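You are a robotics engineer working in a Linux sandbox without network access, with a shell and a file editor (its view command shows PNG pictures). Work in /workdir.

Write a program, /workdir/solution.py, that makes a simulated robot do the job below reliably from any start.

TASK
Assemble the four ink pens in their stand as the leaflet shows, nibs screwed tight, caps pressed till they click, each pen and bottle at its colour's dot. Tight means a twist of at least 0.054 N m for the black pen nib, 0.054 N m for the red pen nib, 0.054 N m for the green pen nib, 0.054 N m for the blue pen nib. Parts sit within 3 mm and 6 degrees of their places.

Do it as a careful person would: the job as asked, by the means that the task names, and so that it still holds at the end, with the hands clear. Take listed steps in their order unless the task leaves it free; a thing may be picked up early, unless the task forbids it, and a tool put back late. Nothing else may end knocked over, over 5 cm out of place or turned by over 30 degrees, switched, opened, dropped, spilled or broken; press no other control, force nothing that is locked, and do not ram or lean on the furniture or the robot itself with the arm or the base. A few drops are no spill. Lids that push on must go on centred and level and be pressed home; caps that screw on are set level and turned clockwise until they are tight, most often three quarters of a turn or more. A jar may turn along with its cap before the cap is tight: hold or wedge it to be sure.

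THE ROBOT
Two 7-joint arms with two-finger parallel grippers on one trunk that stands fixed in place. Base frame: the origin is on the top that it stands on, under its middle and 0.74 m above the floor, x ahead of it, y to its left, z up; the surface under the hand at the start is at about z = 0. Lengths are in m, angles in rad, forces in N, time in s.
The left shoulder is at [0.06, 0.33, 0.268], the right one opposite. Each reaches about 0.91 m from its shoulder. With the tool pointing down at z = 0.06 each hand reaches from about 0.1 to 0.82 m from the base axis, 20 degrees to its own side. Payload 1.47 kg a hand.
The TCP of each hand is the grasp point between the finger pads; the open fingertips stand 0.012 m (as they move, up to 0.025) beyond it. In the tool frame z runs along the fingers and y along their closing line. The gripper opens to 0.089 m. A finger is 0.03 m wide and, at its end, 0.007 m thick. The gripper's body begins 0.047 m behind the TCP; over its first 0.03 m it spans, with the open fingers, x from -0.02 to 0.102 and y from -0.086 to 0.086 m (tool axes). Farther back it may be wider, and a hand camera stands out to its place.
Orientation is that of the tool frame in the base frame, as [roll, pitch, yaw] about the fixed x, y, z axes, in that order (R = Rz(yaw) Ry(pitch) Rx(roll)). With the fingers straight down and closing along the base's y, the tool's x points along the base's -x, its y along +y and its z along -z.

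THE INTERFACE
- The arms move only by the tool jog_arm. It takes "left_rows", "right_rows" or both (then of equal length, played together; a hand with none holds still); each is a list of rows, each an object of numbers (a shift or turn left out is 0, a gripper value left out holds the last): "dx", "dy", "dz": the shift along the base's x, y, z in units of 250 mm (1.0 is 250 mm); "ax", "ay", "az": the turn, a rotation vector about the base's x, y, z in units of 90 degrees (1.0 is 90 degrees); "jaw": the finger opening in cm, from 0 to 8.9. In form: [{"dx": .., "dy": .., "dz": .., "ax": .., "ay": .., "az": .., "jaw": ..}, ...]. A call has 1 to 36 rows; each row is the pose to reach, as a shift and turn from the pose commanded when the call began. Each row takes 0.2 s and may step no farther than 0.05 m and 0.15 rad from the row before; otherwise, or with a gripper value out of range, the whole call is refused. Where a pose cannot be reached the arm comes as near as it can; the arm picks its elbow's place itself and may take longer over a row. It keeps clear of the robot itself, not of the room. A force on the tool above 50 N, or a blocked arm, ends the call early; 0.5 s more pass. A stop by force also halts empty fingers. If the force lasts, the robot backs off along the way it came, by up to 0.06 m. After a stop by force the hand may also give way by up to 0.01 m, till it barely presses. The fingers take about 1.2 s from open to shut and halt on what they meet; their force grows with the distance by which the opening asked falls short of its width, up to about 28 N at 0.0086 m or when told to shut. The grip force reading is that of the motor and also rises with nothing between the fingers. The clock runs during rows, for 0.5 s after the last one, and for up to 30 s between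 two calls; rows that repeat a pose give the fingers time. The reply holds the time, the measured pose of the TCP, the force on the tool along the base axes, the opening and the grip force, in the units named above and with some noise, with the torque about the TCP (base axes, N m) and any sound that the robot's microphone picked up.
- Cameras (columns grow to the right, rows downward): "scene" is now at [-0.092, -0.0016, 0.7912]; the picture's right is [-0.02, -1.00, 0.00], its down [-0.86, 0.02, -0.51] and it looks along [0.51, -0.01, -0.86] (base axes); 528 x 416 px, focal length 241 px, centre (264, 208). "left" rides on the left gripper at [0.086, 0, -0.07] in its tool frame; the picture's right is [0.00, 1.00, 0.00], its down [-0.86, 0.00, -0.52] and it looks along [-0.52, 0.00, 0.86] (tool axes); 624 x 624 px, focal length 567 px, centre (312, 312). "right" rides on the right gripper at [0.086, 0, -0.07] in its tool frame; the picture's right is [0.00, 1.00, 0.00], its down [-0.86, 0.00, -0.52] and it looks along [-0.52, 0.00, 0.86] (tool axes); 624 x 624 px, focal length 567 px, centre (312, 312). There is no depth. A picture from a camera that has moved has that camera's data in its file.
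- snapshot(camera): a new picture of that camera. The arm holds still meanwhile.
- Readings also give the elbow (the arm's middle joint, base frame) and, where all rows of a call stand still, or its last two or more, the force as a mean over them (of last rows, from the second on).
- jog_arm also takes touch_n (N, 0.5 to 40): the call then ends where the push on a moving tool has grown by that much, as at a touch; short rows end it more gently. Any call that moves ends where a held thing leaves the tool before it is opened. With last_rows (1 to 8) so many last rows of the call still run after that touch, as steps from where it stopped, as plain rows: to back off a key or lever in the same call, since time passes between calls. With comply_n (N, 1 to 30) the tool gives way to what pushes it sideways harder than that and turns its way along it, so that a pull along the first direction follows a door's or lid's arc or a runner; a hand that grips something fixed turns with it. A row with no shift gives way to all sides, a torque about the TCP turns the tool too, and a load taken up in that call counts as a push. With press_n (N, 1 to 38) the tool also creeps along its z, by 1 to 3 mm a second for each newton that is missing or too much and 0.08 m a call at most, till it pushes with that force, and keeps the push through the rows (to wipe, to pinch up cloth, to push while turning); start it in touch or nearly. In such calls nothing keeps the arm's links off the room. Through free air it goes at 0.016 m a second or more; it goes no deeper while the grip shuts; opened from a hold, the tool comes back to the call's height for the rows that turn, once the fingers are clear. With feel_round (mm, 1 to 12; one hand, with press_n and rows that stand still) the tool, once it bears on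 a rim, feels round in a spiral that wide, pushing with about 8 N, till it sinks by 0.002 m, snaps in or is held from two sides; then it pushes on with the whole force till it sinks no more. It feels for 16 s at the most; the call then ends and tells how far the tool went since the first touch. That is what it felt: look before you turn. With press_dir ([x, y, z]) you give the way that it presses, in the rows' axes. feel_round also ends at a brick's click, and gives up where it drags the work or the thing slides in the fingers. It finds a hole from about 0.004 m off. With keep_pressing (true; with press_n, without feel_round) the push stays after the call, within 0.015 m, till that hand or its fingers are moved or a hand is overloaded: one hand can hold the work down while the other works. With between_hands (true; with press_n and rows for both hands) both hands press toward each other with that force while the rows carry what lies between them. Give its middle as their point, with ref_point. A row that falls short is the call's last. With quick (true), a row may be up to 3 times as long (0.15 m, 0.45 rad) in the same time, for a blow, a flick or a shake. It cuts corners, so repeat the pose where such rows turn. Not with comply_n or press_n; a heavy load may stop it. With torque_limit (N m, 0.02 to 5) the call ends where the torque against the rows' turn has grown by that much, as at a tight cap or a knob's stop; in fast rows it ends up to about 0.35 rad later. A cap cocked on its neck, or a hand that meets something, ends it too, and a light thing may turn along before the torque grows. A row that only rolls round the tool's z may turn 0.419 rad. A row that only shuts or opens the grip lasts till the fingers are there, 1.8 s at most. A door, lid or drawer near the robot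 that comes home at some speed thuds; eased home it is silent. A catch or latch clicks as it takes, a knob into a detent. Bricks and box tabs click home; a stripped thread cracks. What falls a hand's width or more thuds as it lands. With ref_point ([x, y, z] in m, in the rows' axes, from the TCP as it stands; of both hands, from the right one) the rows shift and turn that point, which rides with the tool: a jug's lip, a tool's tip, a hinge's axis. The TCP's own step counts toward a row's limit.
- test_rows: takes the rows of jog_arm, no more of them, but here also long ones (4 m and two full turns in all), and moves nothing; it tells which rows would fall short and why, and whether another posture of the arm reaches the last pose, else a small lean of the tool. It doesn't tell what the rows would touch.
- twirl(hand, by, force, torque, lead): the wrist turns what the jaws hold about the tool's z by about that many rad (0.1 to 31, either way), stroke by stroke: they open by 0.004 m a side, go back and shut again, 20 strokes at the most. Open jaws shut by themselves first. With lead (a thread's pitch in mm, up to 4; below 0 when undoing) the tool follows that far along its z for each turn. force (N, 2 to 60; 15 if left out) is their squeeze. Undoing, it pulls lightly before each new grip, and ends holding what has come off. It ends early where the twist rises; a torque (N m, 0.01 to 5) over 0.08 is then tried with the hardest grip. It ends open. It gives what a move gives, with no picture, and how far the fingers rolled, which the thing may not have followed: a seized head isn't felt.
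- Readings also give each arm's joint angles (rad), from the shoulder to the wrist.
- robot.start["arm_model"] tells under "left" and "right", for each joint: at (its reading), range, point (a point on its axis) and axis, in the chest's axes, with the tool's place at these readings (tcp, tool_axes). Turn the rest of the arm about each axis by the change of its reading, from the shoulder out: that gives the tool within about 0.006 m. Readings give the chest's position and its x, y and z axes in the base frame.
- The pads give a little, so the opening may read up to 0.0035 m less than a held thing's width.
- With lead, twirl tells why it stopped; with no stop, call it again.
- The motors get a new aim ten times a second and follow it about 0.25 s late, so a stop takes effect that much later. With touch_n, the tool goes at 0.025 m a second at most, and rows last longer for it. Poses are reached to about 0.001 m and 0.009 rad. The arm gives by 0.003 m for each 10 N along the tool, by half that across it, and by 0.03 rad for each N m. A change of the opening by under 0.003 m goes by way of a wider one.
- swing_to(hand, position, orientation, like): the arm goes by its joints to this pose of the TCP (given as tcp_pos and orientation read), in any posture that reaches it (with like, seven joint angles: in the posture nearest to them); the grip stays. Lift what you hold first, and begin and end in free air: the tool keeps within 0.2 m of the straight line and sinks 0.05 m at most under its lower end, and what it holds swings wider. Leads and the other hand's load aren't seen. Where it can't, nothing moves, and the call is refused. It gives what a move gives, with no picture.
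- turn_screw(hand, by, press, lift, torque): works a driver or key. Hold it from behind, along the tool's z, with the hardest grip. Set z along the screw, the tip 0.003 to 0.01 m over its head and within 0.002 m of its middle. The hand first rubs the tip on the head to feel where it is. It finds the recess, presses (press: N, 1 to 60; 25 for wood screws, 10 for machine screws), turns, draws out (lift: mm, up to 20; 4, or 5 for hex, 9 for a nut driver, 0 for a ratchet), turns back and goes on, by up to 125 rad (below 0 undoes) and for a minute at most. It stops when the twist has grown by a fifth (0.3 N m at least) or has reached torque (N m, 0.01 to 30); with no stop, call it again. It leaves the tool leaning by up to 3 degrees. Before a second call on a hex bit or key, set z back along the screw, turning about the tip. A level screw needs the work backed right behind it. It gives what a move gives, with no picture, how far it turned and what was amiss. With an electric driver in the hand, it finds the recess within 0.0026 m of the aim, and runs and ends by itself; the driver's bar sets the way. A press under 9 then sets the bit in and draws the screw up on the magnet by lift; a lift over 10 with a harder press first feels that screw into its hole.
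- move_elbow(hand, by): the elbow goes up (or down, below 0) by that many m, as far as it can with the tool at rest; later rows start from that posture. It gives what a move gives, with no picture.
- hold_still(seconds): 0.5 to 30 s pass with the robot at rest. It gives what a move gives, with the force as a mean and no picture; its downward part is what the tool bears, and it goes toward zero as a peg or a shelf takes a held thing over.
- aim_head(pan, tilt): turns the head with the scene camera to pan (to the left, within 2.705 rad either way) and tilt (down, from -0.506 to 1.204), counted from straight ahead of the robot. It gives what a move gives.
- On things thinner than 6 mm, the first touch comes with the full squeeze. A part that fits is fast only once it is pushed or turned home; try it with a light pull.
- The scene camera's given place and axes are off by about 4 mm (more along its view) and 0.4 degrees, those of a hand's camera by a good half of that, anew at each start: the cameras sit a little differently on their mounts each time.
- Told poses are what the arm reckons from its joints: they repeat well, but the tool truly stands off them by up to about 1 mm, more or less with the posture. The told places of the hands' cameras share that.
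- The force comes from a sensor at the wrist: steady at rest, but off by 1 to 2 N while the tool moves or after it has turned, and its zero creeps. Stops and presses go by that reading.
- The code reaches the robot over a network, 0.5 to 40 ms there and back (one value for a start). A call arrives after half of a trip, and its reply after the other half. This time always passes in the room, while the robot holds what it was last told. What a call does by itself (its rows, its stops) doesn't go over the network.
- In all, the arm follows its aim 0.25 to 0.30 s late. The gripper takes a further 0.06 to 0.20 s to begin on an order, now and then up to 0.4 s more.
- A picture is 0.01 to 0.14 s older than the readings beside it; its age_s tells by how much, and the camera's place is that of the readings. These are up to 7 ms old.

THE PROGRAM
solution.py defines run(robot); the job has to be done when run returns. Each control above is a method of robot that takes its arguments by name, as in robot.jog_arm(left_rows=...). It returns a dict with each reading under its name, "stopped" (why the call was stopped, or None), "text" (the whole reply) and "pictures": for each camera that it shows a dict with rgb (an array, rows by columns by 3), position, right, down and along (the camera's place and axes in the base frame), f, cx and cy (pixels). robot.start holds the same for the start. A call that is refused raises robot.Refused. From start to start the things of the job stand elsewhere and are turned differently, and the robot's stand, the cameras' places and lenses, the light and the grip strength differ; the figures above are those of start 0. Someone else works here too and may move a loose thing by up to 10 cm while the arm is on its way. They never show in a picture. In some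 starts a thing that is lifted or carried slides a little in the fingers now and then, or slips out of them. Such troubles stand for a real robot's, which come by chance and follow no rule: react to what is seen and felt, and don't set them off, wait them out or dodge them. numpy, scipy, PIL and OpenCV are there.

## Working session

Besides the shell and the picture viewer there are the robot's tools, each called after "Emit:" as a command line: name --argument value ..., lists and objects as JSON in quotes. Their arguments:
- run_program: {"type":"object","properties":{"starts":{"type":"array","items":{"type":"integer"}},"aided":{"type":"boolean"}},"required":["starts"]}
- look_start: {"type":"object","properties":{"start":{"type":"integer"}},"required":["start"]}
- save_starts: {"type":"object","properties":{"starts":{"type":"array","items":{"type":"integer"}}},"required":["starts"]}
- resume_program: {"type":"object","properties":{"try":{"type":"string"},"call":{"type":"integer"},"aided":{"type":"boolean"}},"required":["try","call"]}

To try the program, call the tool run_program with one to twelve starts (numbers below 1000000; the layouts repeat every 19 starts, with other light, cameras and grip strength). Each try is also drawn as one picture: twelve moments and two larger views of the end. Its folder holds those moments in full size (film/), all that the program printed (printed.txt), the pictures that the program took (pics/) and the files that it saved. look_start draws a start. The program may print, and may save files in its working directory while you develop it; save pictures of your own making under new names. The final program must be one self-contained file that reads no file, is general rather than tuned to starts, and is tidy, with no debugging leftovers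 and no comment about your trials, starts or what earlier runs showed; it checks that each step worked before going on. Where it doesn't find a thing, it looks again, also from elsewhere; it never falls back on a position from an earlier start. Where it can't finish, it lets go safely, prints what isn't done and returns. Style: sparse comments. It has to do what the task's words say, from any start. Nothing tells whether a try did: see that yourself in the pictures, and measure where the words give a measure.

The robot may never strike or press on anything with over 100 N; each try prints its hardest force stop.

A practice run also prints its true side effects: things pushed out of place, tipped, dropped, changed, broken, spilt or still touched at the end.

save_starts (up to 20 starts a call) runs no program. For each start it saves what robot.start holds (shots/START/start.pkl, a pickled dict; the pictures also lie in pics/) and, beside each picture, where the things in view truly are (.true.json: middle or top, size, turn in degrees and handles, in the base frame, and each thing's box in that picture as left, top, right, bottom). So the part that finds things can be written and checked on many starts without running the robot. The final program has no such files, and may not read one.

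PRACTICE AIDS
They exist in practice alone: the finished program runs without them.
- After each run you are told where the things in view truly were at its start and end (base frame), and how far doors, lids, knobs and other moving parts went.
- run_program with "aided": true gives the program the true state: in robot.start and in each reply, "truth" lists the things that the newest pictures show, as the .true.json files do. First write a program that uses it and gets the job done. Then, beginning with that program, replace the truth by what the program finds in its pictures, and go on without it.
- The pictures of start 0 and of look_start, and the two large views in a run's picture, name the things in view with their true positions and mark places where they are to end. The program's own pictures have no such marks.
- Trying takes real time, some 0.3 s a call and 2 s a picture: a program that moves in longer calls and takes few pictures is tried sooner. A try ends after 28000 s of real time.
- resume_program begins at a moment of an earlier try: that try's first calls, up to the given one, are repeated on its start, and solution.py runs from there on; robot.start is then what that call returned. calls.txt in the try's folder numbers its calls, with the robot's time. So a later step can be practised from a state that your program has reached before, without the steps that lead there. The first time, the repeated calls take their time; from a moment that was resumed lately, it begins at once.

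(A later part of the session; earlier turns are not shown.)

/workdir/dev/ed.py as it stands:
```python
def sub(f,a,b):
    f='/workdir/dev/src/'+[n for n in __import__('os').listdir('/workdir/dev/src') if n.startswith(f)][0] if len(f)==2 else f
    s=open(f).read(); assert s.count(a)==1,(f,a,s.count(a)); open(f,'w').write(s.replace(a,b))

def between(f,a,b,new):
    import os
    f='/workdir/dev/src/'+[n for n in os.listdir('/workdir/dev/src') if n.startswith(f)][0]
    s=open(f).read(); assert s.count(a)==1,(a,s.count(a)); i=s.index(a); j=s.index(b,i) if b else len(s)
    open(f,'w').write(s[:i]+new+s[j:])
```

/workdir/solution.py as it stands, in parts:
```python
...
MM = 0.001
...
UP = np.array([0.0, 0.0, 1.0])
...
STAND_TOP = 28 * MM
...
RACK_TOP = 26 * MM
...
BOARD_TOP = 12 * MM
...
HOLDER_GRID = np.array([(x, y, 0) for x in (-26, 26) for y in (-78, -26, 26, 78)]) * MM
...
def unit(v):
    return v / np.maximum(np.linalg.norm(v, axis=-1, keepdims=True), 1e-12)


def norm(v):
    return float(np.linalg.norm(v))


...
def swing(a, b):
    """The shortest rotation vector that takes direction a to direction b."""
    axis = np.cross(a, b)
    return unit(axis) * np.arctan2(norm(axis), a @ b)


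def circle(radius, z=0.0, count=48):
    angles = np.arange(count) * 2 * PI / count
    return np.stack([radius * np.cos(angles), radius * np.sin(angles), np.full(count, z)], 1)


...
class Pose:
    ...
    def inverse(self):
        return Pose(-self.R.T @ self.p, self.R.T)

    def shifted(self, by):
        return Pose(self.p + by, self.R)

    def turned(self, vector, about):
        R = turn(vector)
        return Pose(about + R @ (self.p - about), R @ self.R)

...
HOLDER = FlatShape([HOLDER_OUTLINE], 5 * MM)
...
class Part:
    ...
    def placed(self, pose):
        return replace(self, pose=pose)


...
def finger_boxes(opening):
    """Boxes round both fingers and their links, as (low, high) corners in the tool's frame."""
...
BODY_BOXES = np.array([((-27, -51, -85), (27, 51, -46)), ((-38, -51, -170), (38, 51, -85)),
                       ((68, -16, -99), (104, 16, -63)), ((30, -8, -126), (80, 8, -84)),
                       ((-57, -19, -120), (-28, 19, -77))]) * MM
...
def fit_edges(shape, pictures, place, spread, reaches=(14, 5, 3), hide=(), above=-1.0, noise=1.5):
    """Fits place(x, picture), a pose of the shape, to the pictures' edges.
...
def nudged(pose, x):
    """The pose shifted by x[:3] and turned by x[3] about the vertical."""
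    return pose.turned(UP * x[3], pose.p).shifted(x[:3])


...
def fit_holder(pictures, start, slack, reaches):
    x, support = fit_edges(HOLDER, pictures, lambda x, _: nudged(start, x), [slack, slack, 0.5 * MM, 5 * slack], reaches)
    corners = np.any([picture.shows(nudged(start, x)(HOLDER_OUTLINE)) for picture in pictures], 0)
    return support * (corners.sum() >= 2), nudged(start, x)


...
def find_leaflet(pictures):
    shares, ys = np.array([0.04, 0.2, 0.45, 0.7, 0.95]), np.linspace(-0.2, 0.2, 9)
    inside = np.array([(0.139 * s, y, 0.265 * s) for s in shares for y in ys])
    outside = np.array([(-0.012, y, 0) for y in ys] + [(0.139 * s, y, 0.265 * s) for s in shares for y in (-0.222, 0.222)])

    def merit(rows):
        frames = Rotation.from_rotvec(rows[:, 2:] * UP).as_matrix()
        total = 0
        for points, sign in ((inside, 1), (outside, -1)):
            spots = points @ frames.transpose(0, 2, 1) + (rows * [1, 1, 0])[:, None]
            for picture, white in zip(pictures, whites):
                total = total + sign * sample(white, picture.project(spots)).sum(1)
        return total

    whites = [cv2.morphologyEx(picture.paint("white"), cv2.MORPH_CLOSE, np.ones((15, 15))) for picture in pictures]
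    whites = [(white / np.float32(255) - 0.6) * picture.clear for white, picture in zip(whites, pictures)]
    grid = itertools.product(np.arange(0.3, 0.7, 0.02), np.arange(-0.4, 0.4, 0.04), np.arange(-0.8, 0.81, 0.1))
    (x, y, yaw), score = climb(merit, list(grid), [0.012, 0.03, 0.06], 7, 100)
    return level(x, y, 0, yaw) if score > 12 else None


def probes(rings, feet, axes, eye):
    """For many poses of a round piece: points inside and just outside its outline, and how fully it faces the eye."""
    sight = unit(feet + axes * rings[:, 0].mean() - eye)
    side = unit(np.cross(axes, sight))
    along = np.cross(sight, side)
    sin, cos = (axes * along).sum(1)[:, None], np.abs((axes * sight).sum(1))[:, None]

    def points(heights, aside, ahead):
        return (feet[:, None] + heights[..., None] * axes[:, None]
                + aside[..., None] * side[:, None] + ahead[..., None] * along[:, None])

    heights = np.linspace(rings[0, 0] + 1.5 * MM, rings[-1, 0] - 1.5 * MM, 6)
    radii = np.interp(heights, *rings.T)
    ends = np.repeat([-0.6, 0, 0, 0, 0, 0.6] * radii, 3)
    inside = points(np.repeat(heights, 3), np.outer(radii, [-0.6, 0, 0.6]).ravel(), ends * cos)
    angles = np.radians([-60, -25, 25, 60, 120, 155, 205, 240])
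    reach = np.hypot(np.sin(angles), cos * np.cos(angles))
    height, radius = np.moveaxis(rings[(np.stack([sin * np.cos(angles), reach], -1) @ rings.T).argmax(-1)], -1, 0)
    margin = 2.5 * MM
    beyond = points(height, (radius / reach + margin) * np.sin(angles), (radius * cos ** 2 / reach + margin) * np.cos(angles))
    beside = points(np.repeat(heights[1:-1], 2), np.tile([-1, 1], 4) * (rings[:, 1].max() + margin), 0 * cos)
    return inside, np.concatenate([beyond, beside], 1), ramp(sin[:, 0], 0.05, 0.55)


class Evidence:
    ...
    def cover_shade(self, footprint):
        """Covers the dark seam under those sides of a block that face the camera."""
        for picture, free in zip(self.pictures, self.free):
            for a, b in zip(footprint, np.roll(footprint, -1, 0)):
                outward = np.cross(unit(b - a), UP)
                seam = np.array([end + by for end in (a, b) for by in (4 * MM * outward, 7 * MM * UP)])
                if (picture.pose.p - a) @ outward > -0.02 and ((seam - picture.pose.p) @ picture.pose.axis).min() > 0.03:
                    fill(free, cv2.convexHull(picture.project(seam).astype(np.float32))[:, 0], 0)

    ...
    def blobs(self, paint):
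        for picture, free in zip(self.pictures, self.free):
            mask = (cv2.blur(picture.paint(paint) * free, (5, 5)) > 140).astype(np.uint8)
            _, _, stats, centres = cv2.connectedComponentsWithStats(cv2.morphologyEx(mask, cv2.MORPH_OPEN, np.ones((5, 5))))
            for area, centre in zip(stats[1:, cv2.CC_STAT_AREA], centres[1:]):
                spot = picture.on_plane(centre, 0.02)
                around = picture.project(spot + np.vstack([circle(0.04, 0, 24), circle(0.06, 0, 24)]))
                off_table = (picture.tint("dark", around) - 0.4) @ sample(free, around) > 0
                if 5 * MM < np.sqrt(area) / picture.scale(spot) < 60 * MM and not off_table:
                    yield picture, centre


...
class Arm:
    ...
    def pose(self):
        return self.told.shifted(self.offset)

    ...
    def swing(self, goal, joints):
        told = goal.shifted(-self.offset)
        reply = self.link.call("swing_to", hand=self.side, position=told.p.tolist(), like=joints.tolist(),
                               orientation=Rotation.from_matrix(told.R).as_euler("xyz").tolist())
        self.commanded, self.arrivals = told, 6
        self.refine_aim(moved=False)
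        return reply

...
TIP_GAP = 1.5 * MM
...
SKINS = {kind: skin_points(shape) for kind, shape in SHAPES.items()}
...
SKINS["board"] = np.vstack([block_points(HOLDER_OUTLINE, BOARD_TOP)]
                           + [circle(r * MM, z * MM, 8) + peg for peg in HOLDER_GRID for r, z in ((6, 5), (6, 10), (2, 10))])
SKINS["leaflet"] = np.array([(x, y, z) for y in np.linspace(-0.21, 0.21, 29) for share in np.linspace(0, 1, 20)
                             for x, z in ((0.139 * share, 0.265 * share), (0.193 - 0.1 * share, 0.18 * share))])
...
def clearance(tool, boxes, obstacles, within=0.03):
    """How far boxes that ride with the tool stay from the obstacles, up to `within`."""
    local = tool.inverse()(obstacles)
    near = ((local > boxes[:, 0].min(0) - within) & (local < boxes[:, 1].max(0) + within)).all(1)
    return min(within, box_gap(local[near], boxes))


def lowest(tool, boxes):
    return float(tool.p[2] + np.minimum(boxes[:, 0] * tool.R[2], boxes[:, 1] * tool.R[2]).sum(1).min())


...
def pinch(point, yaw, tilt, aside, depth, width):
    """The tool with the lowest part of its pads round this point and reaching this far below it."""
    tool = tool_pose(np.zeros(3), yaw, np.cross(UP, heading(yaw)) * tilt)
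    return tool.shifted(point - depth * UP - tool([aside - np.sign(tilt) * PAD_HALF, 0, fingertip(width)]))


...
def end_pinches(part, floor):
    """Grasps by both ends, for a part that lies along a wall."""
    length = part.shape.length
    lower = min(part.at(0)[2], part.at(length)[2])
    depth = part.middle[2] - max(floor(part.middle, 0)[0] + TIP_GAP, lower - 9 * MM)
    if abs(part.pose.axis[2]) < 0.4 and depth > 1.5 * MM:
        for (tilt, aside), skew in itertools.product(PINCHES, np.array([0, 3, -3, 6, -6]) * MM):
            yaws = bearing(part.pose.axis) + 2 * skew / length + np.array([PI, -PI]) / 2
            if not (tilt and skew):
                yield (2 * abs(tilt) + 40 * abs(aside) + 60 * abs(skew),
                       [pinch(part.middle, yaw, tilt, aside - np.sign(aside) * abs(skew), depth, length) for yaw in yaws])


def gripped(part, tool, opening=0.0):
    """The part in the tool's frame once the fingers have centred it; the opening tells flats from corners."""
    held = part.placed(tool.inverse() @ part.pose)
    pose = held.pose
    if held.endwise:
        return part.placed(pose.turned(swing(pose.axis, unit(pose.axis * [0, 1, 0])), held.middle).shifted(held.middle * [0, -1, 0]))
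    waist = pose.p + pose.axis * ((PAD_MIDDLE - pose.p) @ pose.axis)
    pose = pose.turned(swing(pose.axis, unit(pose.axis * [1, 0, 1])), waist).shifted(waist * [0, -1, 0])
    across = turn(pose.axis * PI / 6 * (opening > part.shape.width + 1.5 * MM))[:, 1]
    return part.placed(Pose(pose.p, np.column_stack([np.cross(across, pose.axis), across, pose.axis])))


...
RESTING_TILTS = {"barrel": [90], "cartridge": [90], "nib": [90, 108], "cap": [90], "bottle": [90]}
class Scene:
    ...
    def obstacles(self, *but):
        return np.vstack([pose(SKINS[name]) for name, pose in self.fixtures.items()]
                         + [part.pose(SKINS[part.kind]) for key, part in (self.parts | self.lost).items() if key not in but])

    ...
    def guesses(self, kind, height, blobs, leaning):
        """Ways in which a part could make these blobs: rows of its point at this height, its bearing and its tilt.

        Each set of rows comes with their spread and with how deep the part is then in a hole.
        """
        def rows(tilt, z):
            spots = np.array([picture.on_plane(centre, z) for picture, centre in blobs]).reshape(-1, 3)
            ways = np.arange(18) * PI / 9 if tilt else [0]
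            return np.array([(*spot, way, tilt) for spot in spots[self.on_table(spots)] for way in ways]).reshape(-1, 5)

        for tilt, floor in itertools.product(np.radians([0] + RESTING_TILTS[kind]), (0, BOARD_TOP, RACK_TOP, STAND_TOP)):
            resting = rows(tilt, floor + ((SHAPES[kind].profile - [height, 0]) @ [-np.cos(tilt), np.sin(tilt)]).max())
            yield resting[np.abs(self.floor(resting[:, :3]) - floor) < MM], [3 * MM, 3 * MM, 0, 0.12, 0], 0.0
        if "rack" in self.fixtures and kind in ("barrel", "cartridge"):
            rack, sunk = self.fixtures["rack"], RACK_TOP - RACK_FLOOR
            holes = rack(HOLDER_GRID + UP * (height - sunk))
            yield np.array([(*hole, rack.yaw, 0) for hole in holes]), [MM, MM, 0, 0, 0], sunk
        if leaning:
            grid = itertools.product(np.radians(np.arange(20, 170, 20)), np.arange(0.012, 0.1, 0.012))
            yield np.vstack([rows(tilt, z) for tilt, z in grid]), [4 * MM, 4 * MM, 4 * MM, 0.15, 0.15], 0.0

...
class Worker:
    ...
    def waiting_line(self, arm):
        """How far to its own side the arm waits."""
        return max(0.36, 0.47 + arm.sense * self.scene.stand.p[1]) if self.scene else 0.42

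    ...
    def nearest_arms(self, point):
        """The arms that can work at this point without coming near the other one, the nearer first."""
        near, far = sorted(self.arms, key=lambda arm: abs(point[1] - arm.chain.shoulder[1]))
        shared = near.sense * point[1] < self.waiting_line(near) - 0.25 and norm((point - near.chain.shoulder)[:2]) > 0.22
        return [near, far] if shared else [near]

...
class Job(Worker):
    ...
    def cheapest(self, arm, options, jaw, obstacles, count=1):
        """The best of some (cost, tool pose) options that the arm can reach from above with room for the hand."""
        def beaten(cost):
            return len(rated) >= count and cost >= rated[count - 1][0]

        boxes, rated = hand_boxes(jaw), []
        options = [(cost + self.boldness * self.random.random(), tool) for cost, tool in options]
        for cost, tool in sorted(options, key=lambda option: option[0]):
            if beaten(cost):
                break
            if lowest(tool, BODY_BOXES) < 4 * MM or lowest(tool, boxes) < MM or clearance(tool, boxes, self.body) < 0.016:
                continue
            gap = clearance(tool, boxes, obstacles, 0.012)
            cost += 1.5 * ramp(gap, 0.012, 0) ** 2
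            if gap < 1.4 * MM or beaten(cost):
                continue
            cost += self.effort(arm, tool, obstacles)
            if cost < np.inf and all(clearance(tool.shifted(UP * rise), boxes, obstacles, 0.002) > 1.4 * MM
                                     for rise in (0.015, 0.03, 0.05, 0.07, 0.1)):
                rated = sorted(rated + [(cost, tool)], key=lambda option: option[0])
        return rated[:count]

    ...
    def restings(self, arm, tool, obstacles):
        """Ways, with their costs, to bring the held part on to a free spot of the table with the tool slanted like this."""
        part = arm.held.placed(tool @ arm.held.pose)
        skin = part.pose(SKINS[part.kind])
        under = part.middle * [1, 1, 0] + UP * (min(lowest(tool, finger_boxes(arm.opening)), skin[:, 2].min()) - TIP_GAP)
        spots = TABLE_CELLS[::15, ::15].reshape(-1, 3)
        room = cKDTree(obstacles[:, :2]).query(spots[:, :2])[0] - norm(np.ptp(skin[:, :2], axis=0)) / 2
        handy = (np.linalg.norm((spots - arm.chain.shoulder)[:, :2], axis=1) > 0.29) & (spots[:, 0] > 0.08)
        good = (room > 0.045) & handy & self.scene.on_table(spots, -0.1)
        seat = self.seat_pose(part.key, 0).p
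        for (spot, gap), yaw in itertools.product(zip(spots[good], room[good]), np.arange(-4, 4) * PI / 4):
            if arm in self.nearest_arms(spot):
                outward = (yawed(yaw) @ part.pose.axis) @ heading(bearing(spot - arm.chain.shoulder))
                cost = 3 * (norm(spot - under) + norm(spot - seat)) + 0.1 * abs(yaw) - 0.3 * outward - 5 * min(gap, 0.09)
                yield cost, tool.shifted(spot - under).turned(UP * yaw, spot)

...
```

```bash
cd /workdir/dev; cat > e.py <<'E'
from ed import *
sub('35','''    x, support = fit_edges(HOLDER, pictures, lambda x, _: nudged(start, x), [slack, slack, 0.5 * MM, 5 * slack], reaches)''',
'''    spread = [slack, slack, 0.5 * MM, 5 * slack]
    x, support = fit_edges(HOLDER, pictures, lambda x, _: nudged(start, x), spread, reaches)''')
sub('35','''for y in ys] + [(0.139 * s, y, 0.265 * s) for s in shares for y in (-0.222, 0.222)])''','''for y in ys]
                       + [(0.139 * s, y, 0.265 * s) for s in shares for y in (-0.222, 0.222)])''')
sub('35','''np.sin(angles), (radius * cos ** 2 / reach + margin)''','''np.sin(angles),
                    (radius * cos ** 2 / reach + margin)''')
sub('35','''((seam - picture.pose.p) @ picture.pose.axis).min() > 0.03''','''picture.pose.inverse()(seam)[:, 2].min() > 0.03''')
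sub('35','''            _, _, stats, centres = cv2.connectedComponentsWithStats(cv2.morphologyEx(mask, cv2.MORPH_OPEN, np.ones((5, 5))))''',
'''            solid = cv2.morphologyEx(mask, cv2.MORPH_OPEN, np.ones((5, 5)))
            _, _, stats, centres = cv2.connectedComponentsWithStats(solid)''')
sub('50',''' + peg for peg in HOLDER_GRID for r, z in''',''' + peg for peg in HOLDER_GRID
                              for r, z in''')
sub('50','''                yield (2 * abs(tilt) + 40 * abs(aside) + 60 * abs(skew),
                       [pinch(part.middle, yaw, tilt, aside - np.sign(aside) * abs(skew), depth, length) for yaw in yaws])''',
'''                cost, offset = 2 * abs(tilt) + 40 * abs(aside) + 60 * abs(skew), aside - np.sign(aside) * abs(skew)
                yield cost, [pinch(part.middle, yaw, tilt, offset, depth, length) for yaw in yaws]''')
sub('50','''        return part.placed(pose.turned(swing(pose.axis, unit(pose.axis * [0, 1, 0])), held.middle).shifted(held.middle * [0, -1, 0]))''',
'''        pose = pose.turned(swing(pose.axis, unit(pose.axis * [0, 1, 0])), held.middle)
        return part.placed(pose.shifted(held.middle * [0, -1, 0]))''')
sub('55','''        return np.vstack([pose(SKINS[name]) for name, pose in self.fixtures.items()]
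                         + [part.pose(SKINS[part.kind]) for key, part in (self.parts | self.lost).items() if key not in but])''',
'''        parts = [part for key, part in (self.parts | self.lost).items() if key not in but]
        return np.vstack([pose(SKINS[name]) for name, pose in self.fixtures.items()]
                         + [part.pose(SKINS[part.kind]) for part in parts])''')
sub('55','''        for tilt, floor in itertools.product(np.radians([0] + RESTING_TILTS[kind]), (0, BOARD_TOP, RACK_TOP, STAND_TOP)):''',
'''        floors = 0, BOARD_TOP, RACK_TOP, STAND_TOP
        for tilt, floor in itertools.product(np.radians([0] + RESTING_TILTS[kind]), floors):''')
sub('60','''        shared = near.sense * point[1] < self.waiting_line(near) - 0.25 and norm((point - near.chain.shoulder)[:2]) > 0.22
        return [near, far] if shared else [near]''','''        central = near.sense * point[1] < self.waiting_line(near) - 0.25
        return [near, far] if central and norm((point - near.chain.shoulder)[:2]) > 0.22 else [near]''')
sub('70','''            if lowest(tool, BODY_BOXES) < 4 * MM or lowest(tool, boxes) < MM or clearance(tool, boxes, self.body) < 0.016:''',
'''            too_low = lowest(tool, BODY_BOXES) < 4 * MM or lowest(tool, boxes) < MM
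            if too_low or clearance(tool, boxes, self.body) < 0.016:''')
sub('70','''"""Ways, with their costs, to bring the held part on to a free spot of the table with the tool slanted like this."""''',
'''"""Ways, with their costs, to bring the held part to a free spot of the table, the tool slanted like this."""''')
sub('70','''        under = part.middle * [1, 1, 0] + UP * (min(lowest(tool, finger_boxes(arm.opening)), skin[:, 2].min()) - TIP_GAP)''',
'''        bottom = min(lowest(tool, finger_boxes(arm.opening)), skin[:, 2].min())
        under = part.middle * [1, 1, 0] + UP * (bottom - TIP_GAP)''')
sub('70','''                cost = 3 * (norm(spot - under) + norm(spot - seat)) + 0.1 * abs(yaw) - 0.3 * outward - 5 * min(gap, 0.09)''',
'''                way = norm(spot - under) + norm(spot - seat)
                cost = 3 * way + 0.1 * abs(yaw) - 0.3 * outward - 5 * min(gap, 0.09)''')
E
python3 e.py; python3 final.py; sed -n '/^def probes/,/^# ----.*arms/p' ../solution.py
```

```text
unused name module caught
unused name module home
unused name module ledge
unused name module mouth
long lines []
2091 lines
def probes(rings, feet, axes, eye):
    """For many poses of a round piece: points inside and just outside its outline, and how fully it faces the eye."""
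    sight = unit(feet + axes * rings[:, 0].mean() - eye)
    side = unit(np.cross(axes, sight))
    along = np.cross(sight, side)
    sin, cos = (axes * along).sum(1)[:, None], np.abs((axes * sight).sum(1))[:, None]

    def points(heights, aside, ahead):
        return (feet[:, None] + heights[..., None] * axes[:, None]
                + aside[..., None] * side[:, None] + ahead[..., None] * along[:, None])

    heights = np.linspace(rings[0, 0] + 1.5 * MM, rings[-1, 0] - 1.5 * MM, 6)
    radii = np.interp(heights, *rings.T)
    ends = np.repeat([-0.6, 0, 0, 0, 0, 0.6] * radii, 3)
    inside = points(np.repeat(heights, 3), np.outer(radii, [-0.6, 0, 0.6]).ravel(), ends * cos)
    angles = np.radians([-60, -25, 25, 60, 120, 155, 205, 240])
    reach = np.hypot(np.sin(angles), cos * np.cos(angles))
    height, radius = np.moveaxis(rings[(np.stack([sin * np.cos(angles), reach], -1) @ rings.T).argmax(-1)], -1, 0)
    margin = 2.5 * MM
    beyond = points(height, (radius / reach + margin) * np.sin(angles),
                    (radius * cos ** 2 / reach + margin) * np.cos(angles))
    beside = points(np.repeat(heights[1:-1], 2), np.tile([-1, 1], 4) * (rings[:, 1].max() + margin), 0 * cos)
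    return inside, np.concatenate([beyond, beside], 1), ramp(sin[:, 0], 0.05, 0.55)


class Evidence:
    """The paints in some pictures, less the pixels that known things account for."""

    def __init__(self, pictures):
        self.pictures = pictures
        self.free = [picture.clear.copy() for picture in pictures]

    def cover(self, points):
        for picture, free in zip(self.pictures, self.free):
            ahead = points[(points - picture.pose.p) @ picture.pose.axis > 0.03]
            if len(ahead) > 2:
                fill(free, cv2.convexHull(picture.project(ahead).astype(np.float32))[:, 0], 0)

    def cover_shade(self, footprint):
        """Covers the dark seam under those sides of a block that face the camera."""
        for picture, free in zip(self.pictures, self.free):
            for a, b in zip(footprint, np.roll(footprint, -1, 0)):
                outward = np.cross(unit(b - a), UP)
                seam = np.array([end + by for end in (a, b) for by in (4 * MM * outward, 7 * MM * UP)])
                if (picture.pose.p - a) @ outward > -0.02 and picture.pose.inverse()(seam)[:, 2].min() > 0.03:
                    fill(free, cv2.convexHull(picture.project(seam).astype(np.float32))[:, 0], 0)

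    def account_for(self, part):
        for corners in part.shape.corners:
            self.cover(part.pose(corners + MM * unit(corners - corners.mean(0))))

    def likeness(self, telltales, feet, axes):
        """For many poses at once, how well the paints fill their outlines and stop there, and in how many views."""
        score, views = 0, 0
        for rings, paint, share in telltales:
            total, weight = np.zeros((2, len(feet)))
            for picture, free in zip(self.pictures, self.free):
                if not (np.abs(picture.project(feet) - picture.centre) < 1.5 * picture.centre).all(1).any():
                    continue
                inside, outside, trust = probes(rings, feet, axes, picture.pose.p)
                values = []
                for pixels in (picture.project(inside), picture.project(outside)):
                    seen = sample(free, pixels)
                    values.append((picture.tint(paint, pixels) * seen).sum(1) / (seen.sum(1) + 1e-6))
                    trust = trust * ramp(seen.mean(1), 0.15, 0.9)
                total, weight = total + (values[0] - values[1]) * trust, weight + trust
            score, views = score + share * total / (weight + 0.15), views + share * weight
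        return score, views

    def blobs(self, paint):
        for picture, free in zip(self.pictures, self.free):
            mask = (cv2.blur(picture.paint(paint) * free, (5, 5)) > 140).astype(np.uint8)
            solid = cv2.morphologyEx(mask, cv2.MORPH_OPEN, np.ones((5, 5)))
            _, _, stats, centres = cv2.connectedComponentsWithStats(solid)
            for area, centre in zip(stats[1:, cv2.CC_STAT_AREA], centres[1:]):
                spot = picture.on_plane(centre, 0.02)
                around = picture.project(spot + np.vstack([circle(0.04, 0, 24), circle(0.06, 0, 24)]))
                off_table = (picture.tint("dark", around) - 0.4) @ sample(free, around) > 0
                if 5 * MM < np.sqrt(area) / picture.scale(spot) < 60 * MM and not off_table:
                    yield picture, centre


def telltales(kind, colour, sunk=0.0):
    """The pieces by which a part is known: their rings, their paint and their share in the verdict."""
    patches = SHAPES[kind].patches
    if kind == "bottle":
        return [(patches["black"], "black", 0.7), (patches["ink"], "glass", 0.3)]
    rings = patches["ink"]
    if sunk:
        rings = np.vstack([[sunk, np.interp(sunk, *rings.T)], rings[rings[:, 0] > sunk]])
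    if kind == "cartridge":
        return [(rings, "dark" if colour == "black" else colour, 0.65), (patches["white"], "white", 0.35)]
    return [(rings, "dark" if colour == "black" and sunk else colour, 1.0)]


def directions(bearings, tilts):
    return np.stack([np.cos(bearings) * np.sin(tilts), np.sin(bearings) * np.sin(tilts), np.cos(tilts)], -1)


def resting_pose(middle, height, bearing_, tilt):
    """The pose whose point at this height is at the middle; a lying barrel has a flat side down."""
    R = yawed(bearing_) @ turn([0, tilt, 0]) @ yawed(PI / 2)
    return Pose(middle - height * R[:, 2], R)


def lookalikes(part, pictures):
    """What else the part's telltale paint leaves open: a bottle's filling, or which way round a part lies."""
    if part.kind == "bottle":
        return [replace(part, colour=filling_of(part, pictures))]
    middle = part.at(part.shape.patches["ink"][[0, -1], 0].mean())
    pivots = [part.pose.R[:, 0]] + [UP] * bool(0.1 < abs(part.pose.axis[2]) < 0.4)
    return [part] + [part.placed(part.pose.turned(PI * pivot, middle)) for pivot in pivots]


def filling_of(bottle, pictures):
    body = bottle.pose(np.vstack([circle(r * MM, z * MM, 12) for r, z in ((15, 44), (15, 38), (15, 5))]))
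    brown = np.concatenate([p.tint("sepia", p.project(body))[p.shows(body)] for p in pictures])
    return "sepia" if brown.sum() > 0.12 * len(brown) else "white"


# ---------------------------------------------------------------- arms
```

Emit:
run_program --starts '[114,105,106,108,100,101,102,104,116]'

```text
start 114: the program ran to its end; ended at 1050 s after 539 calls; force stops 0; side effects: none; picture: runs/027_start114/film.png
truly, at the start (base frame, m): black pen barrel middle [0.33, 0.325, 0.048], turned -106.0 degrees; red pen barrel middle [0.38, 0.31, 0.048], turned -106.0 degrees; green pen barrel middle [0.231, 0.354, 0.048], turned -106.0 degrees; green ink cartridge middle [0.366, 0.26, 0.044], turned -106.0 degrees; blue pen barrel middle [0.281, 0.34, 0.048], turned -106.0 degrees; blue ink cartridge middle [0.316, 0.275, 0.044], turned -106.0 degrees; sepia ink bottle middle [0.355, -0.149, 0.032], turned 148.0 degrees; pen cleaner bottle middle [0.398, 0.048, 0.032], turned 14.0 degrees; black pen nib middle [0.505, -0.3, 0.033], turned -33.0 degrees; black pen cap middle [0.291, -0.314, 0.01], turned 82.0 degrees; red pen nib middle [0.449, -0.266, 0.033], turned -98.0 degrees; red pen cap middle [0.414, -0.35, 0.024], turned 29.0 degrees; green pen nib middle [0.364, -0.288, 0.033], turned -177.0 degrees; green pen cap middle [0.344, -0.398, 0.024], turned -158.0 degrees; blue pen cap middle [0.462, -0.358, 0.024], turned 86.0 degrees; nib holder middle [0.42, -0.288, 0.011], turned -98.0 degrees
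truly, at the end (base frame, m): black pen barrel middle [0.306, 0.098, 0.048], turned 27.0 degrees; red pen barrel middle [0.306, 0.046, 0.048], turned 148.0 degrees; green pen barrel middle [0.306, -0.006, 0.048], turned 147.0 degrees; blue pen barrel middle [0.306, -0.058, 0.048], turned -93.0 degrees; sepia ink bottle middle [0.306, 0.156, 0.038], turned -133.0 degrees; pen cleaner bottle middle [0.306, -0.116, 0.038], turned 42.0 degrees; black pen cap middle [0.306, 0.098, 0.11], turned -74.0 degrees; red pen cap middle [0.306, 0.046, 0.11], turned 163.0 degrees; green pen cap middle [0.306, -0.006, 0.11], turned -160.0 degrees; blue pen cap middle [0.306, -0.058, 0.11], turned -89.0 degrees; barrel holder middle [0.298, 0.307, 0.013], turned -106.0 degrees; nib holder middle [0.42, -0.288, 0.011], turned -98.0 degrees
black cap: it does not go in as it was held
The pens are assembled and the bottles are in place.

start 105: the program ran to its end; ended at 1064 s after 554 calls; force stops 0; side effects: none; picture: runs/027_start105/film.png
truly, at the start (base frame, m): black pen barrel middle [0.323, 0.275, 0.048], turned -87.0 degrees; red pen barrel middle [0.375, 0.278, 0.048], turned -87.0 degrees; green pen barrel middle [0.219, 0.27, 0.048], turned -87.0 degrees; blue pen barrel middle [0.271, 0.272, 0.048], turned -87.0 degrees; sepia ink bottle middle [0.385, -0.301, 0.032], turned 2.0 degrees; pen cleaner bottle middle [0.403, 0.054, 0.032], turned -119.0 degrees; black pen nib middle [0.349, -0.308, 0.007], turned 150.0 degrees; red pen nib middle [0.301, -0.394, 0.033], turned -111.0 degrees; red pen cap middle [0.288, -0.48, 0.01], turned 3.0 degrees; green pen cap middle [0.326, -0.51, 0.024], turned -32.0 degrees; blue pen cap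 middle [0.358, -0.438, 0.036], turned 13.0 degrees; leaflet middle [0.605, -0.162, 0.133], turned -85.0 degrees; nib holder middle [0.311, -0.404, 0.011], turned -86.0 degrees; barrel holder middle [0.299, 0.248, 0.013], turned -87.0 degrees
truly, at the end (base frame, m): black pen barrel middle [0.306, -0.002, 0.048], turned 148.0 degrees; red pen barrel middle [0.306, -0.054, 0.048], turned 147.0 degrees; green pen barrel middle [0.306, -0.106, 0.048], turned 148.0 degrees; blue pen barrel middle [0.306, -0.158, 0.048], turned 27.0 degrees; sepia ink bottle middle [0.306, 0.056, 0.038], turned -123.0 degrees; pen cleaner bottle middle [0.306, -0.216, 0.038], turned -159.0 degrees; black pen cap middle [0.306, -0.002, 0.11], turned -66.0 degrees; red pen cap middle [0.306, -0.054, 0.11], turned -80.0 degrees; green pen cap middle [0.306, -0.106, 0.11], turned -166.0 degrees; blue pen cap middle [0.306, -0.158, 0.11], turned 123.0 degrees; barrel holder middle [0.299, 0.248, 0.013], turned -87.0 degrees; nib holder middle [0.311, -0.404, 0.011], turned -86.0 degrees
black nib: it does not go in as it was held
The pens are assembled and the bottles are in place.

start 106: the program ran to its end; ended at 1026 s after 549 calls; force stops 0; side effects: none; picture: runs/027_start106/film.png
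truly, at the start (base frame, m): black pen barrel middle [0.242, 0.195, 0.048], turned -78.0 degrees; red pen barrel middle [0.293, 0.205, 0.048], turned -78.0 degrees; green pen barrel middle [0.14, 0.173, 0.048], turned -78.0 degrees; blue pen barrel middle [0.191, 0.184, 0.048], turned -78.0 degrees; sepia ink bottle middle [0.406, -0.298, 0.032], turned 118.0 degrees; pen cleaner bottle middle [0.394, -0.153, 0.032], turned 84.0 degrees; black pen cap middle [0.306, -0.587, 0.024], turned 128.0 degrees; red pen cap middle [0.322, -0.54, 0.036], turned 162.0 degrees; green pen cap middle [0.349, -0.494, 0.036], turned -90.0 degrees; blue pen cap middle [0.387, -0.515, 0.036], turned -44.0 degrees; leaflet middle [0.57, -0.225, 0.133], turned -92.0 degrees; nib holder middle [0.325, -0.495, 0.011], turned -90.0 degrees; barrel holder middle [0.222, 0.164, 0.013], turned -78.0 degrees
truly, at the end (base frame, m): black pen barrel middle [0.306, -0.102, 0.048], turned -33.0 degrees; red pen barrel middle [0.306, -0.154, 0.048], turned -32.0 degrees; red ink cartridge middle [0.307, -0.154, 0.066], turned 15.0 degrees; green pen barrel middle [0.306, -0.206, 0.048], turned -93.0 degrees; green ink cartridge middle [0.306, -0.206, 0.066], turned 177.0 degrees; blue pen barrel middle [0.306, -0.258, 0.048], turned -33.0 degrees; blue ink cartridge middle [0.306, -0.258, 0.066], turned -10.0 degrees; sepia ink bottle middle [0.306, -0.044, 0.038], turned 132.0 degrees; pen cleaner bottle middle [0.306, -0.315, 0.038], turned -75.0 degrees; black pen cap middle [0.306, -0.102, 0.11], turned 150.0 degrees; red pen cap middle [0.306, -0.154, 0.11], turned -46.0 degrees; green pen cap middle [0.306, -0.206, 0.11], turned 61.0 degrees; blue pen cap middle [0.306, -0.258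, 0.11], turned 72.0 degrees; nib holder middle [0.325, -0.495, 0.011], turned -90.0 degrees; barrel holder middle [0.222, 0.164, 0.013], turned -78.0 degrees
blue nib: it does not go in as it was held
white bottle: it is no longer where it was
The pens are assembled and the bottles are in place.

start 108: the program ran to its end; ended at 1060 s after 562 calls; force stops 0; side effects: none; picture: runs/027_start108/film.png
truly, at the start (base frame, m): black pen barrel middle [0.413, 0.271, 0.048], turned -107.0 degrees; black ink cartridge middle [0.348, 0.237, 0.044], turned -107.0 degrees; red pen barrel middle [0.463, 0.256, 0.048], turned -107.0 degrees; green pen barrel middle [0.314, 0.302, 0.048], turned -107.0 degrees; green ink cartridge middle [0.447, 0.206, 0.044], turned -107.0 degrees; blue pen barrel middle [0.363, 0.287, 0.048], turned -107.0 degrees; blue ink cartridge middle [0.397, 0.222, 0.044], turned -107.0 degrees; sepia ink bottle middle [0.457, -0.236, 0.032], turned -34.0 degrees; pen cleaner bottle middle [0.44, 0.004, 0.032], turned 145.0 degrees; black pen nib middle [0.466, -0.33, 0.021], turned -14.0 degrees; blue pen cap middle [0.398, -0.484, 0.024], turned 98.0 degrees; nib holder middle [0.325, -0.395, 0.011], turned -90.0 degrees; barrel holder middle [0.38, 0.254, 0.013], turned -107.0 degrees; leaflet middle [0.609, -0.117, 0.133], turned -94.0 degrees
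truly, at the end (base frame, m): red pen barrel middle [0.306, -0.054, 0.048], turned -153.0 degrees; green pen barrel middle [0.306, -0.106, 0.048], turned 149.0 degrees; blue pen barrel middle [0.306, -0.158, 0.048], turned -153.0 degrees; sepia ink bottle middle [0.306, 0.056, 0.038], turned -170.0 degrees; pen cleaner bottle middle [0.306, -0.217, 0.038], turned 94.0 degrees; black pen cap middle [0.306, -0.002, 0.11], turned -44.0 degrees; red pen cap middle [0.306, -0.054, 0.11], turned 177.0 degrees; green pen cap middle [0.306, -0.106, 0.11], turned -136.0 degrees; blue pen cap middle [0.306, -0.158, 0.11], turned 102.0 degrees; barrel holder middle [0.38, 0.254, 0.013], turned -107.0 degrees; nib holder middle [0.325, -0.395, 0.011], turned -90.0 degrees
blue nib: it does not go in as it was held
The pens are assembled and the bottles are in place.

start 100: the program ran to its end; ended at 983 s after 519 calls; force stops 0; side effects: none; picture: runs/027_start100/film.png
truly, at the start (base frame, m): black pen barrel middle [0.329, 0.322, 0.048], turned -69.0 degrees; black ink cartridge middle [0.299, 0.255, 0.044], turned -69.0 degrees; red pen barrel middle [0.378, 0.34, 0.048], turned -69.0 degrees; red ink cartridge middle [0.25, 0.236, 0.044], turned -69.0 degrees; green pen barrel middle [0.232, 0.285, 0.048], turned -69.0 degrees; green ink cartridge middle [0.396, 0.291, 0.044], turned -69.0 degrees; blue pen barrel middle [0.281, 0.303, 0.048], turned -69.0 degrees; blue ink cartridge middle [0.348, 0.273, 0.044], turned -69.0 degrees; sepia ink bottle middle [0.373, -0.117, 0.032], turned -147.0 degrees; pen cleaner bottle middle [0.354, 0.143, 0.032], turned 150.0 degrees; black pen nib middle [0.451, -0.346, 0.021], turned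 -32.0 degrees; black pen cap middle [0.25, -0.342, 0.036], turned 11.0 degrees; red pen nib middle [0.361, -0.256, 0.033], turned -8.0 degrees; red pen cap middle [0.3, -0.466, 0.024], turned 110.0 degrees; green pen nib middle [0.298, -0.305, 0.033], turned 94.0 degrees; green pen cap middle [0.334, -0.425, 0.024], turned 138.0 degrees
truly, at the end (base frame, m): black pen barrel middle [0.306, 0.048, 0.048], turned 148.0 degrees; red pen barrel middle [0.306, -0.004, 0.048], turned 148.0 degrees; green pen barrel middle [0.306, -0.056, 0.048], turned -152.0 degrees; blue pen barrel middle [0.306, -0.108, 0.048], turned 147.0 degrees; sepia ink bottle middle [0.306, 0.106, 0.038], turned -43.0 degrees; pen cleaner bottle middle [0.306, -0.166, 0.038], turned 178.0 degrees; black pen cap middle [0.306, 0.048, 0.11], turned 110.0 degrees; red pen cap middle [0.306, -0.004, 0.11], turned 143.0 degrees; green pen cap middle [0.306, -0.056, 0.11], turned -22.0 degrees; blue pen cap middle [0.306, -0.108, 0.11], turned -144.0 degrees; barrel holder middle [0.314, 0.288, 0.013], turned -69.0 degrees; nib holder middle [0.315, -0.299, 0.011], turned -93.0 degrees
The pens are assembled and the bottles are in place.

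start 101: the program ran to its end; ended at 975 s after 515 calls; force stops 0; side effects: none; picture: runs/027_start101/film.png
truly, at the start (base frame, m): black pen barrel middle [0.333, 0.245, 0.048], turned -88.0 degrees; black ink cartridge middle [0.283, 0.191, 0.044], turned -88.0 degrees; red pen barrel middle [0.385, 0.246, 0.048], turned -88.0 degrees; red ink cartridge middle [0.231, 0.189, 0.044], turned -88.0 degrees; green pen barrel middle [0.229, 0.241, 0.048], turned -88.0 degrees; green ink cartridge middle [0.387, 0.194, 0.044], turned -88.0 degrees; blue pen barrel middle [0.281, 0.243, 0.048], turned -88.0 degrees; blue ink cartridge middle [0.335, 0.193, 0.044], turned -88.0 degrees; sepia ink bottle middle [0.415, -0.25, 0.032], turned -141.0 degrees; pen cleaner bottle middle [0.412, 0.003, 0.032], turned -16.0 degrees; black pen nib middle [0.394, -0.322, 0.021], turned 39.0 degrees; green pen cap middle [0.377, -0.48, 0.024], turned 75.0 degrees; blue pen nib middle [0.274, -0.318, 0.021], turned 75.0 degrees; blue pen cap middle [0.364, -0.42, 0.01], turned 109.0 degrees; leaflet middle [0.571, -0.027, 0.133], turned -84.0 degrees; nib holder middle [0.236, -0.431, 0.011], turned -71.0 degrees
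truly, at the end (base frame, m): black pen barrel middle [0.306, -0.002, 0.048], turned 148.0 degrees; red pen barrel middle [0.306, -0.054, 0.048], turned 147.0 degrees; green pen barrel middle [0.306, -0.106, 0.048], turned -152.0 degrees; blue pen barrel middle [0.306, -0.158, 0.048], turned 87.0 degrees; sepia ink bottle middle [0.306, 0.057, 0.038], turned 143.0 degrees; pen cleaner bottle middle [0.306, -0.217, 0.038], turned -58.0 degrees; black pen cap middle [0.306, -0.002, 0.11], turned 91.0 degrees; red pen cap middle [0.306, -0.054, 0.11], turned 50.0 degrees; green pen cap middle [0.306, -0.106, 0.11], turned 80.0 degrees; blue pen cap middle [0.306, -0.158, 0.11], turned -98.0 degrees; nib holder middle [0.236, -0.431, 0.011], turned -71.0 degrees; barrel holder middle [0.308, 0.218, 0.013], turned -88.0 degrees
The pens are assembled and the bottles are in place.

start 102: the program ran to its end; ended at 1189 s after 641 calls; force stops 0; side effects: none; picture: runs/027_start102/film.png
truly, at the start (base frame, m): black pen barrel middle [0.41, 0.379, 0.048], turned -109.0 degrees; black ink cartridge middle [0.344, 0.347, 0.044], turned -109.0 degrees; red pen barrel middle [0.459, 0.362, 0.048], turned -109.0 degrees; green pen barrel middle [0.312, 0.413, 0.048], turned -109.0 degrees; green ink cartridge middle [0.442, 0.313, 0.044], turned -109.0 degrees; blue pen barrel middle [0.361, 0.396, 0.048], turned -109.0 degrees; blue ink cartridge middle [0.393, 0.33, 0.044], turned -109.0 degrees; sepia ink bottle middle [0.404, -0.102, 0.032], turned 53.0 degrees; pen cleaner bottle middle [0.423, 0.009, 0.032], turned 4.0 degrees; black pen nib middle [0.393, -0.226, 0.021], turned 69.0 degrees; black pen cap middle [0.189, -0.288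, 0.024], turned -147.0 degrees; red pen nib middle [0.373, -0.28, 0.033], turned -92.0 degrees; red pen cap middle [0.301, -0.403, 0.024], turned 7.0 degrees; green pen cap middle [0.349, -0.41, 0.024], turned 52.0 degrees; blue pen cap middle [0.476, -0.338, 0.01], turned 86.0 degrees; leaflet middle [0.608, -0.048, 0.133], turned -99.0 degrees
truly, at the end (base frame, m): black pen barrel middle [0.306, 0.098, 0.048], turned -153.0 degrees; red pen barrel middle [0.306, 0.046, 0.048], turned -153.0 degrees; green pen barrel middle [0.306, -0.006, 0.048], turned -93.0 degrees; blue pen barrel middle [0.306, -0.058, 0.048], turned -153.0 degrees; sepia ink bottle middle [0.306, 0.157, 0.038], turned -135.0 degrees; pen cleaner bottle middle [0.306, -0.116, 0.038], turned 111.0 degrees; black pen cap middle [0.306, 0.098, 0.11], turned -57.0 degrees; red pen cap middle [0.306, 0.046, 0.11], turned -127.0 degrees; green pen cap middle [0.306, -0.006, 0.11], turned -120.0 degrees; blue pen cap middle [0.306, -0.058, 0.11], turned 107.0 degrees; barrel holder middle [0.377, 0.363, 0.013], turned -109.0 degrees; nib holder middle [0.346, -0.305, 0.011], turned -92.0 degrees
black cap: the right arm was stopped: stopped in row 7 (right hand): the held thing left the tool; the commanded pose is now the measured one
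green cap: the right arm was stopped: stopped in row 15 (right hand): the held thing left the tool; the commanded pose is now the measured one
white bottle: it does not go in as it was held
The pens are assembled and the bottles are in place.

start 104: the program ran to its end; ended at 1056 s after 562 calls; force stops 0; side effects: none; picture: runs/027_start104/film.png
truly, at the start (base frame, m): black pen barrel middle [0.254, 0.209, 0.048], turned -74.0 degrees; red pen barrel middle [0.303, 0.224, 0.048], turned -74.0 degrees; green pen barrel middle [0.154, 0.18, 0.048], turned -74.0 degrees; green ink cartridge middle [0.318, 0.174, 0.044], turned -74.0 degrees; blue pen barrel middle [0.204, 0.195, 0.048], turned -74.0 degrees; sepia ink bottle middle [0.385, -0.303, 0.032], turned 11.0 degrees; pen cleaner bottle middle [0.449, -0.211, 0.032], turned 119.0 degrees; black pen cap middle [0.193, -0.502, 0.024], turned -88.0 degrees; red pen nib middle [0.346, -0.475, 0.033], turned -89.0 degrees; red pen cap middle [0.273, -0.529, 0.036], turned 178.0 degrees; green pen cap middle [0.354, -0.612, 0.024], turned 20.0 degrees; blue pen nib middle [0.242, -0.477, 0.033], turned -89.0 degrees; blue pen cap middle [0.406, -0.591, 0.024], turned 71.0 degrees; leaflet middle [0.625, -0.218, 0.133], turned -102.0 degrees; barrel holder middle [0.236, 0.177, 0.013], turned -74.0 degrees
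truly, at the end (base frame, m): black pen barrel middle [0.306, -0.102, 0.048], turned -153.0 degrees; red pen barrel middle [0.306, -0.154, 0.048], turned -153.0 degrees; red ink cartridge middle [0.306, -0.154, 0.066], turned -80.0 degrees; green pen barrel middle [0.306, -0.206, 0.048], turned -33.0 degrees; green ink cartridge middle [0.306, -0.206, 0.066], turned 176.0 degrees; blue pen barrel middle [0.306, -0.258, 0.048], turned -33.0 degrees; blue ink cartridge middle [0.306, -0.258, 0.066], turned -104.0 degrees; sepia ink bottle middle [0.306, -0.044, 0.038], turned 58.0 degrees; pen cleaner bottle middle [0.306, -0.316, 0.038], turned -85.0 degrees; black pen cap middle [0.306, -0.102, 0.11], turned -170.0 degrees; red pen cap middle [0.306, -0.154, 0.11], turned -89.0 degrees; green pen cap middle [0.306, -0.206, 0.11], turned -162.0 degrees; blue pen cap middle [0.306, -0.258, 0.11], turned -105.0 degrees; nib holder middle [0.321, -0.502, 0.011], turned -89.0 degrees; barrel holder middle [0.236, 0.177, 0.013], turned -74.0 degrees
green barrel: it does not go in as it was held
The pens are assembled and the bottles are in place.

start 116: the program ran to its end; ended at 973 s after 492 calls; force stops 0; side effects: none; picture: runs/027_start116/film.png
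truly, at the start (base frame, m): black pen barrel middle [0.318, 0.388, 0.048], turned -78.0 degrees; red pen barrel middle [0.368, 0.398, 0.048], turned -78.0 degrees; green pen barrel middle [0.216, 0.367, 0.048], turned -78.0 degrees; green ink cartridge middle [0.379, 0.347, 0.044], turned -78.0 degrees; blue pen barrel middle [0.267, 0.377, 0.048], turned -78.0 degrees; sepia ink bottle middle [0.397, -0.118, 0.032], turned -116.0 degrees; pen cleaner bottle middle [0.411, 0.191, 0.032], turned -2.0 degrees; black pen nib middle [0.467, -0.251, 0.021], turned 127.0 degrees; black pen cap middle [0.279, -0.387, 0.024], turned 98.0 degrees; red pen cap middle [0.299, -0.321, 0.036], turned -90.0 degrees; green pen cap middle [0.323, -0.379, 0.024], turned -138.0 degrees; blue pen cap middle [0.377, -0.386, 0.024], turned 34.0 degrees; leaflet middle [0.556, 0.069, 0.133], turned -94.0 degrees; barrel holder middle [0.297, 0.357, 0.013], turned -78.0 degrees; nib holder middle [0.325, -0.295, 0.011], turned -90.0 degrees
truly, at the end (base frame, m): black pen barrel middle [0.306, 0.098, 0.048], turned 88.0 degrees; red pen barrel middle [0.306, 0.046, 0.048], turned -153.0 degrees; green pen barrel middle [0.306, -0.006, 0.048], turned -153.0 degrees; blue pen barrel middle [0.306, -0.058, 0.048], turned 27.0 degrees; sepia ink bottle middle [0.306, 0.156, 0.038], turned 11.0 degrees; pen cleaner bottle middle [0.306, -0.115, 0.038], turned 42.0 degrees; black pen cap middle [0.306, 0.098, 0.11], turned -22.0 degrees; red pen cap middle [0.306, 0.046, 0.11], turned 90.0 degrees; green pen cap middle [0.306, -0.006, 0.11], turned 52.0 degrees; blue pen cap middle [0.306, -0.058, 0.11], turned -132.0 degrees; barrel holder middle [0.297, 0.357, 0.013], turned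 -78.0 degrees; nib holder middle [0.325, -0.295, 0.011], turned -90.0 degrees
The pens are assembled and the bottles are in place.
```

View /workdir/runs/027_start102/film.png

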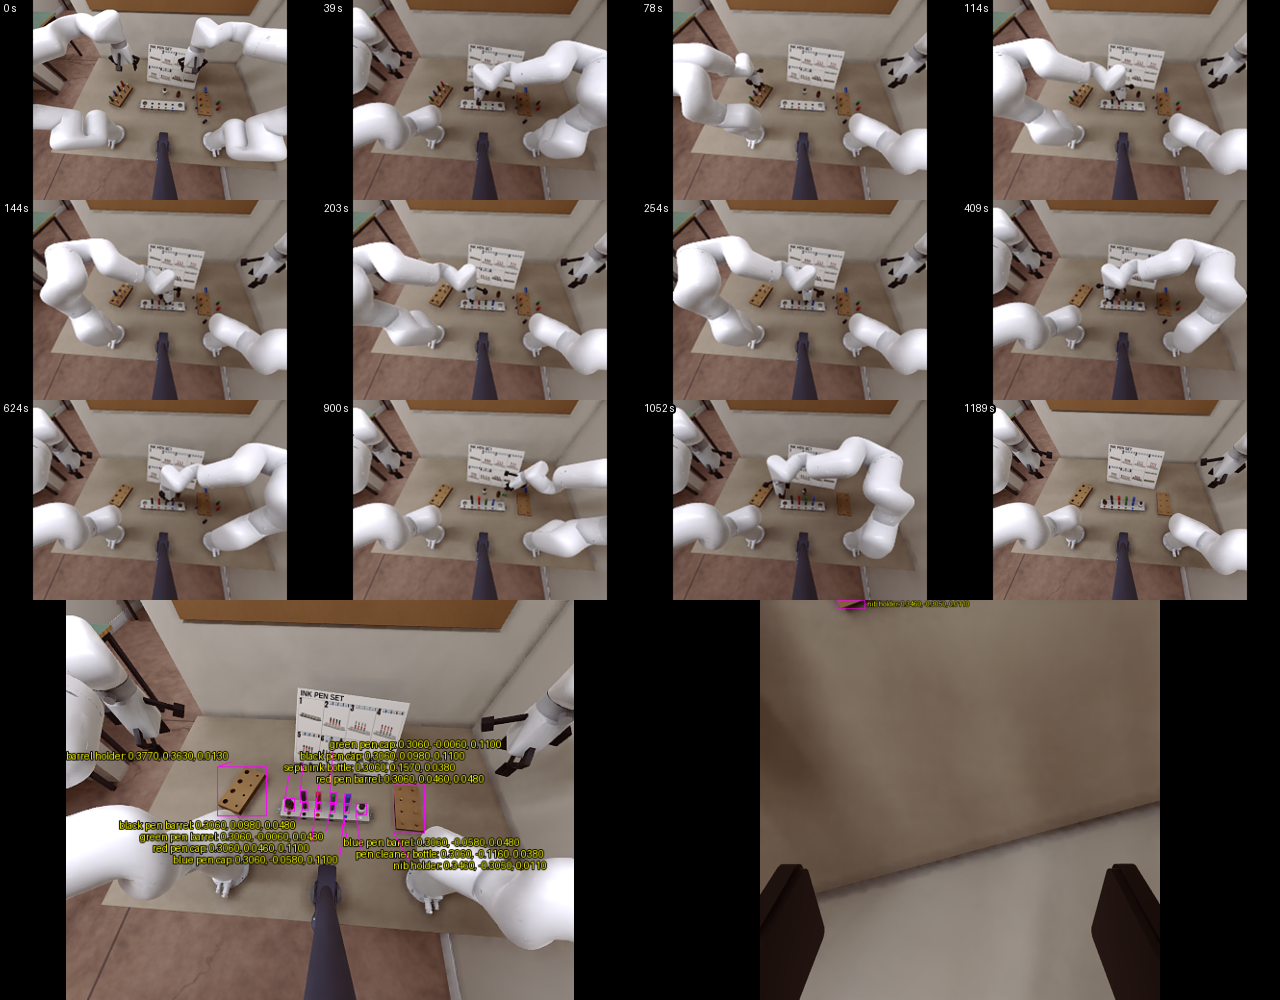

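```bash
cd /workdir; cp solution.py dev/final_027.py; sed -n 78,125p runs/027_start104/calls.txt | cut -c1-150; ls runs/027_start104/pics | sed -n 50,90p | tr '\n' ' '
```

```text
78 112.8 s jog_arm
79 113.9 s swing_to
80 115.3 s jog_arm
81 115.3 s test_rows
82 115.3 s snapshot
83 116.4 s jog_arm
84 119.4 s jog_arm
85 121.0 s jog_arm
86 122.5 s jog_arm
87 122.5 s snapshot
88 124.8 s swing_to
89 124.8 s test_rows
90 124.8 s snapshot
91 125.6 s jog_arm
92 128.0 s jog_arm
93 129.4 s jog_arm
94 130.8 s jog_arm
95 132.2 s jog_arm
96 134.4 s jog_arm
97 136.6 s jog_arm
98 138.7 s jog_arm
99 140.1 s jog_arm
100 140.2 s test_rows
101 140.2 s snapshot
102 141.3 s jog_arm
103 143.5 s jog_arm
104 144.8 s jog_arm
105 146.1 s jog_arm
106 147.5 s jog_arm
107 148.5 s jog_arm
108 149.9 s jog_arm
109 149.9 s test_rows
110 149.9 s snapshot
111 151.5 s jog_arm
112 152.5 s jog_arm
113 153.8 s jog_arm
114 153.9 s test_rows
115 153.9 s snapshot
116 155.4 s jog_arm
117 158.2 s jog_arm
118 159.2 s swing_to
119 160.6 s jog_arm
120 160.6 s test_rows
121 160.6 s snapshot
122 162.0 s jog_arm
123 162.8 s jog_arm
124 164.1 s jog_arm
125 164.2 s test_rows
065_left.png 077_left.json 077_left.png 083_left.json 083_left.png 086_left.json 086_left.png 100_left.json 100_left.png 106_left.json 106_left.png 109_left.json 109_left.png 122_left.json 122_left.png 132_left.json 132_left.png 138_left.json 138_left.png 145_left.json 145_left.png 150_left.json 150_left.png 165_right.json 165_right.png 167_right.json 167_right.png 169_right.json 169_right.png 172_right.json 172_right.png 174_right.json 174_right.png 176_right.json 176_right.png 180_right.json 180_right.png 192_right.json 192_right.png 197_right.json 197_right.png 
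```

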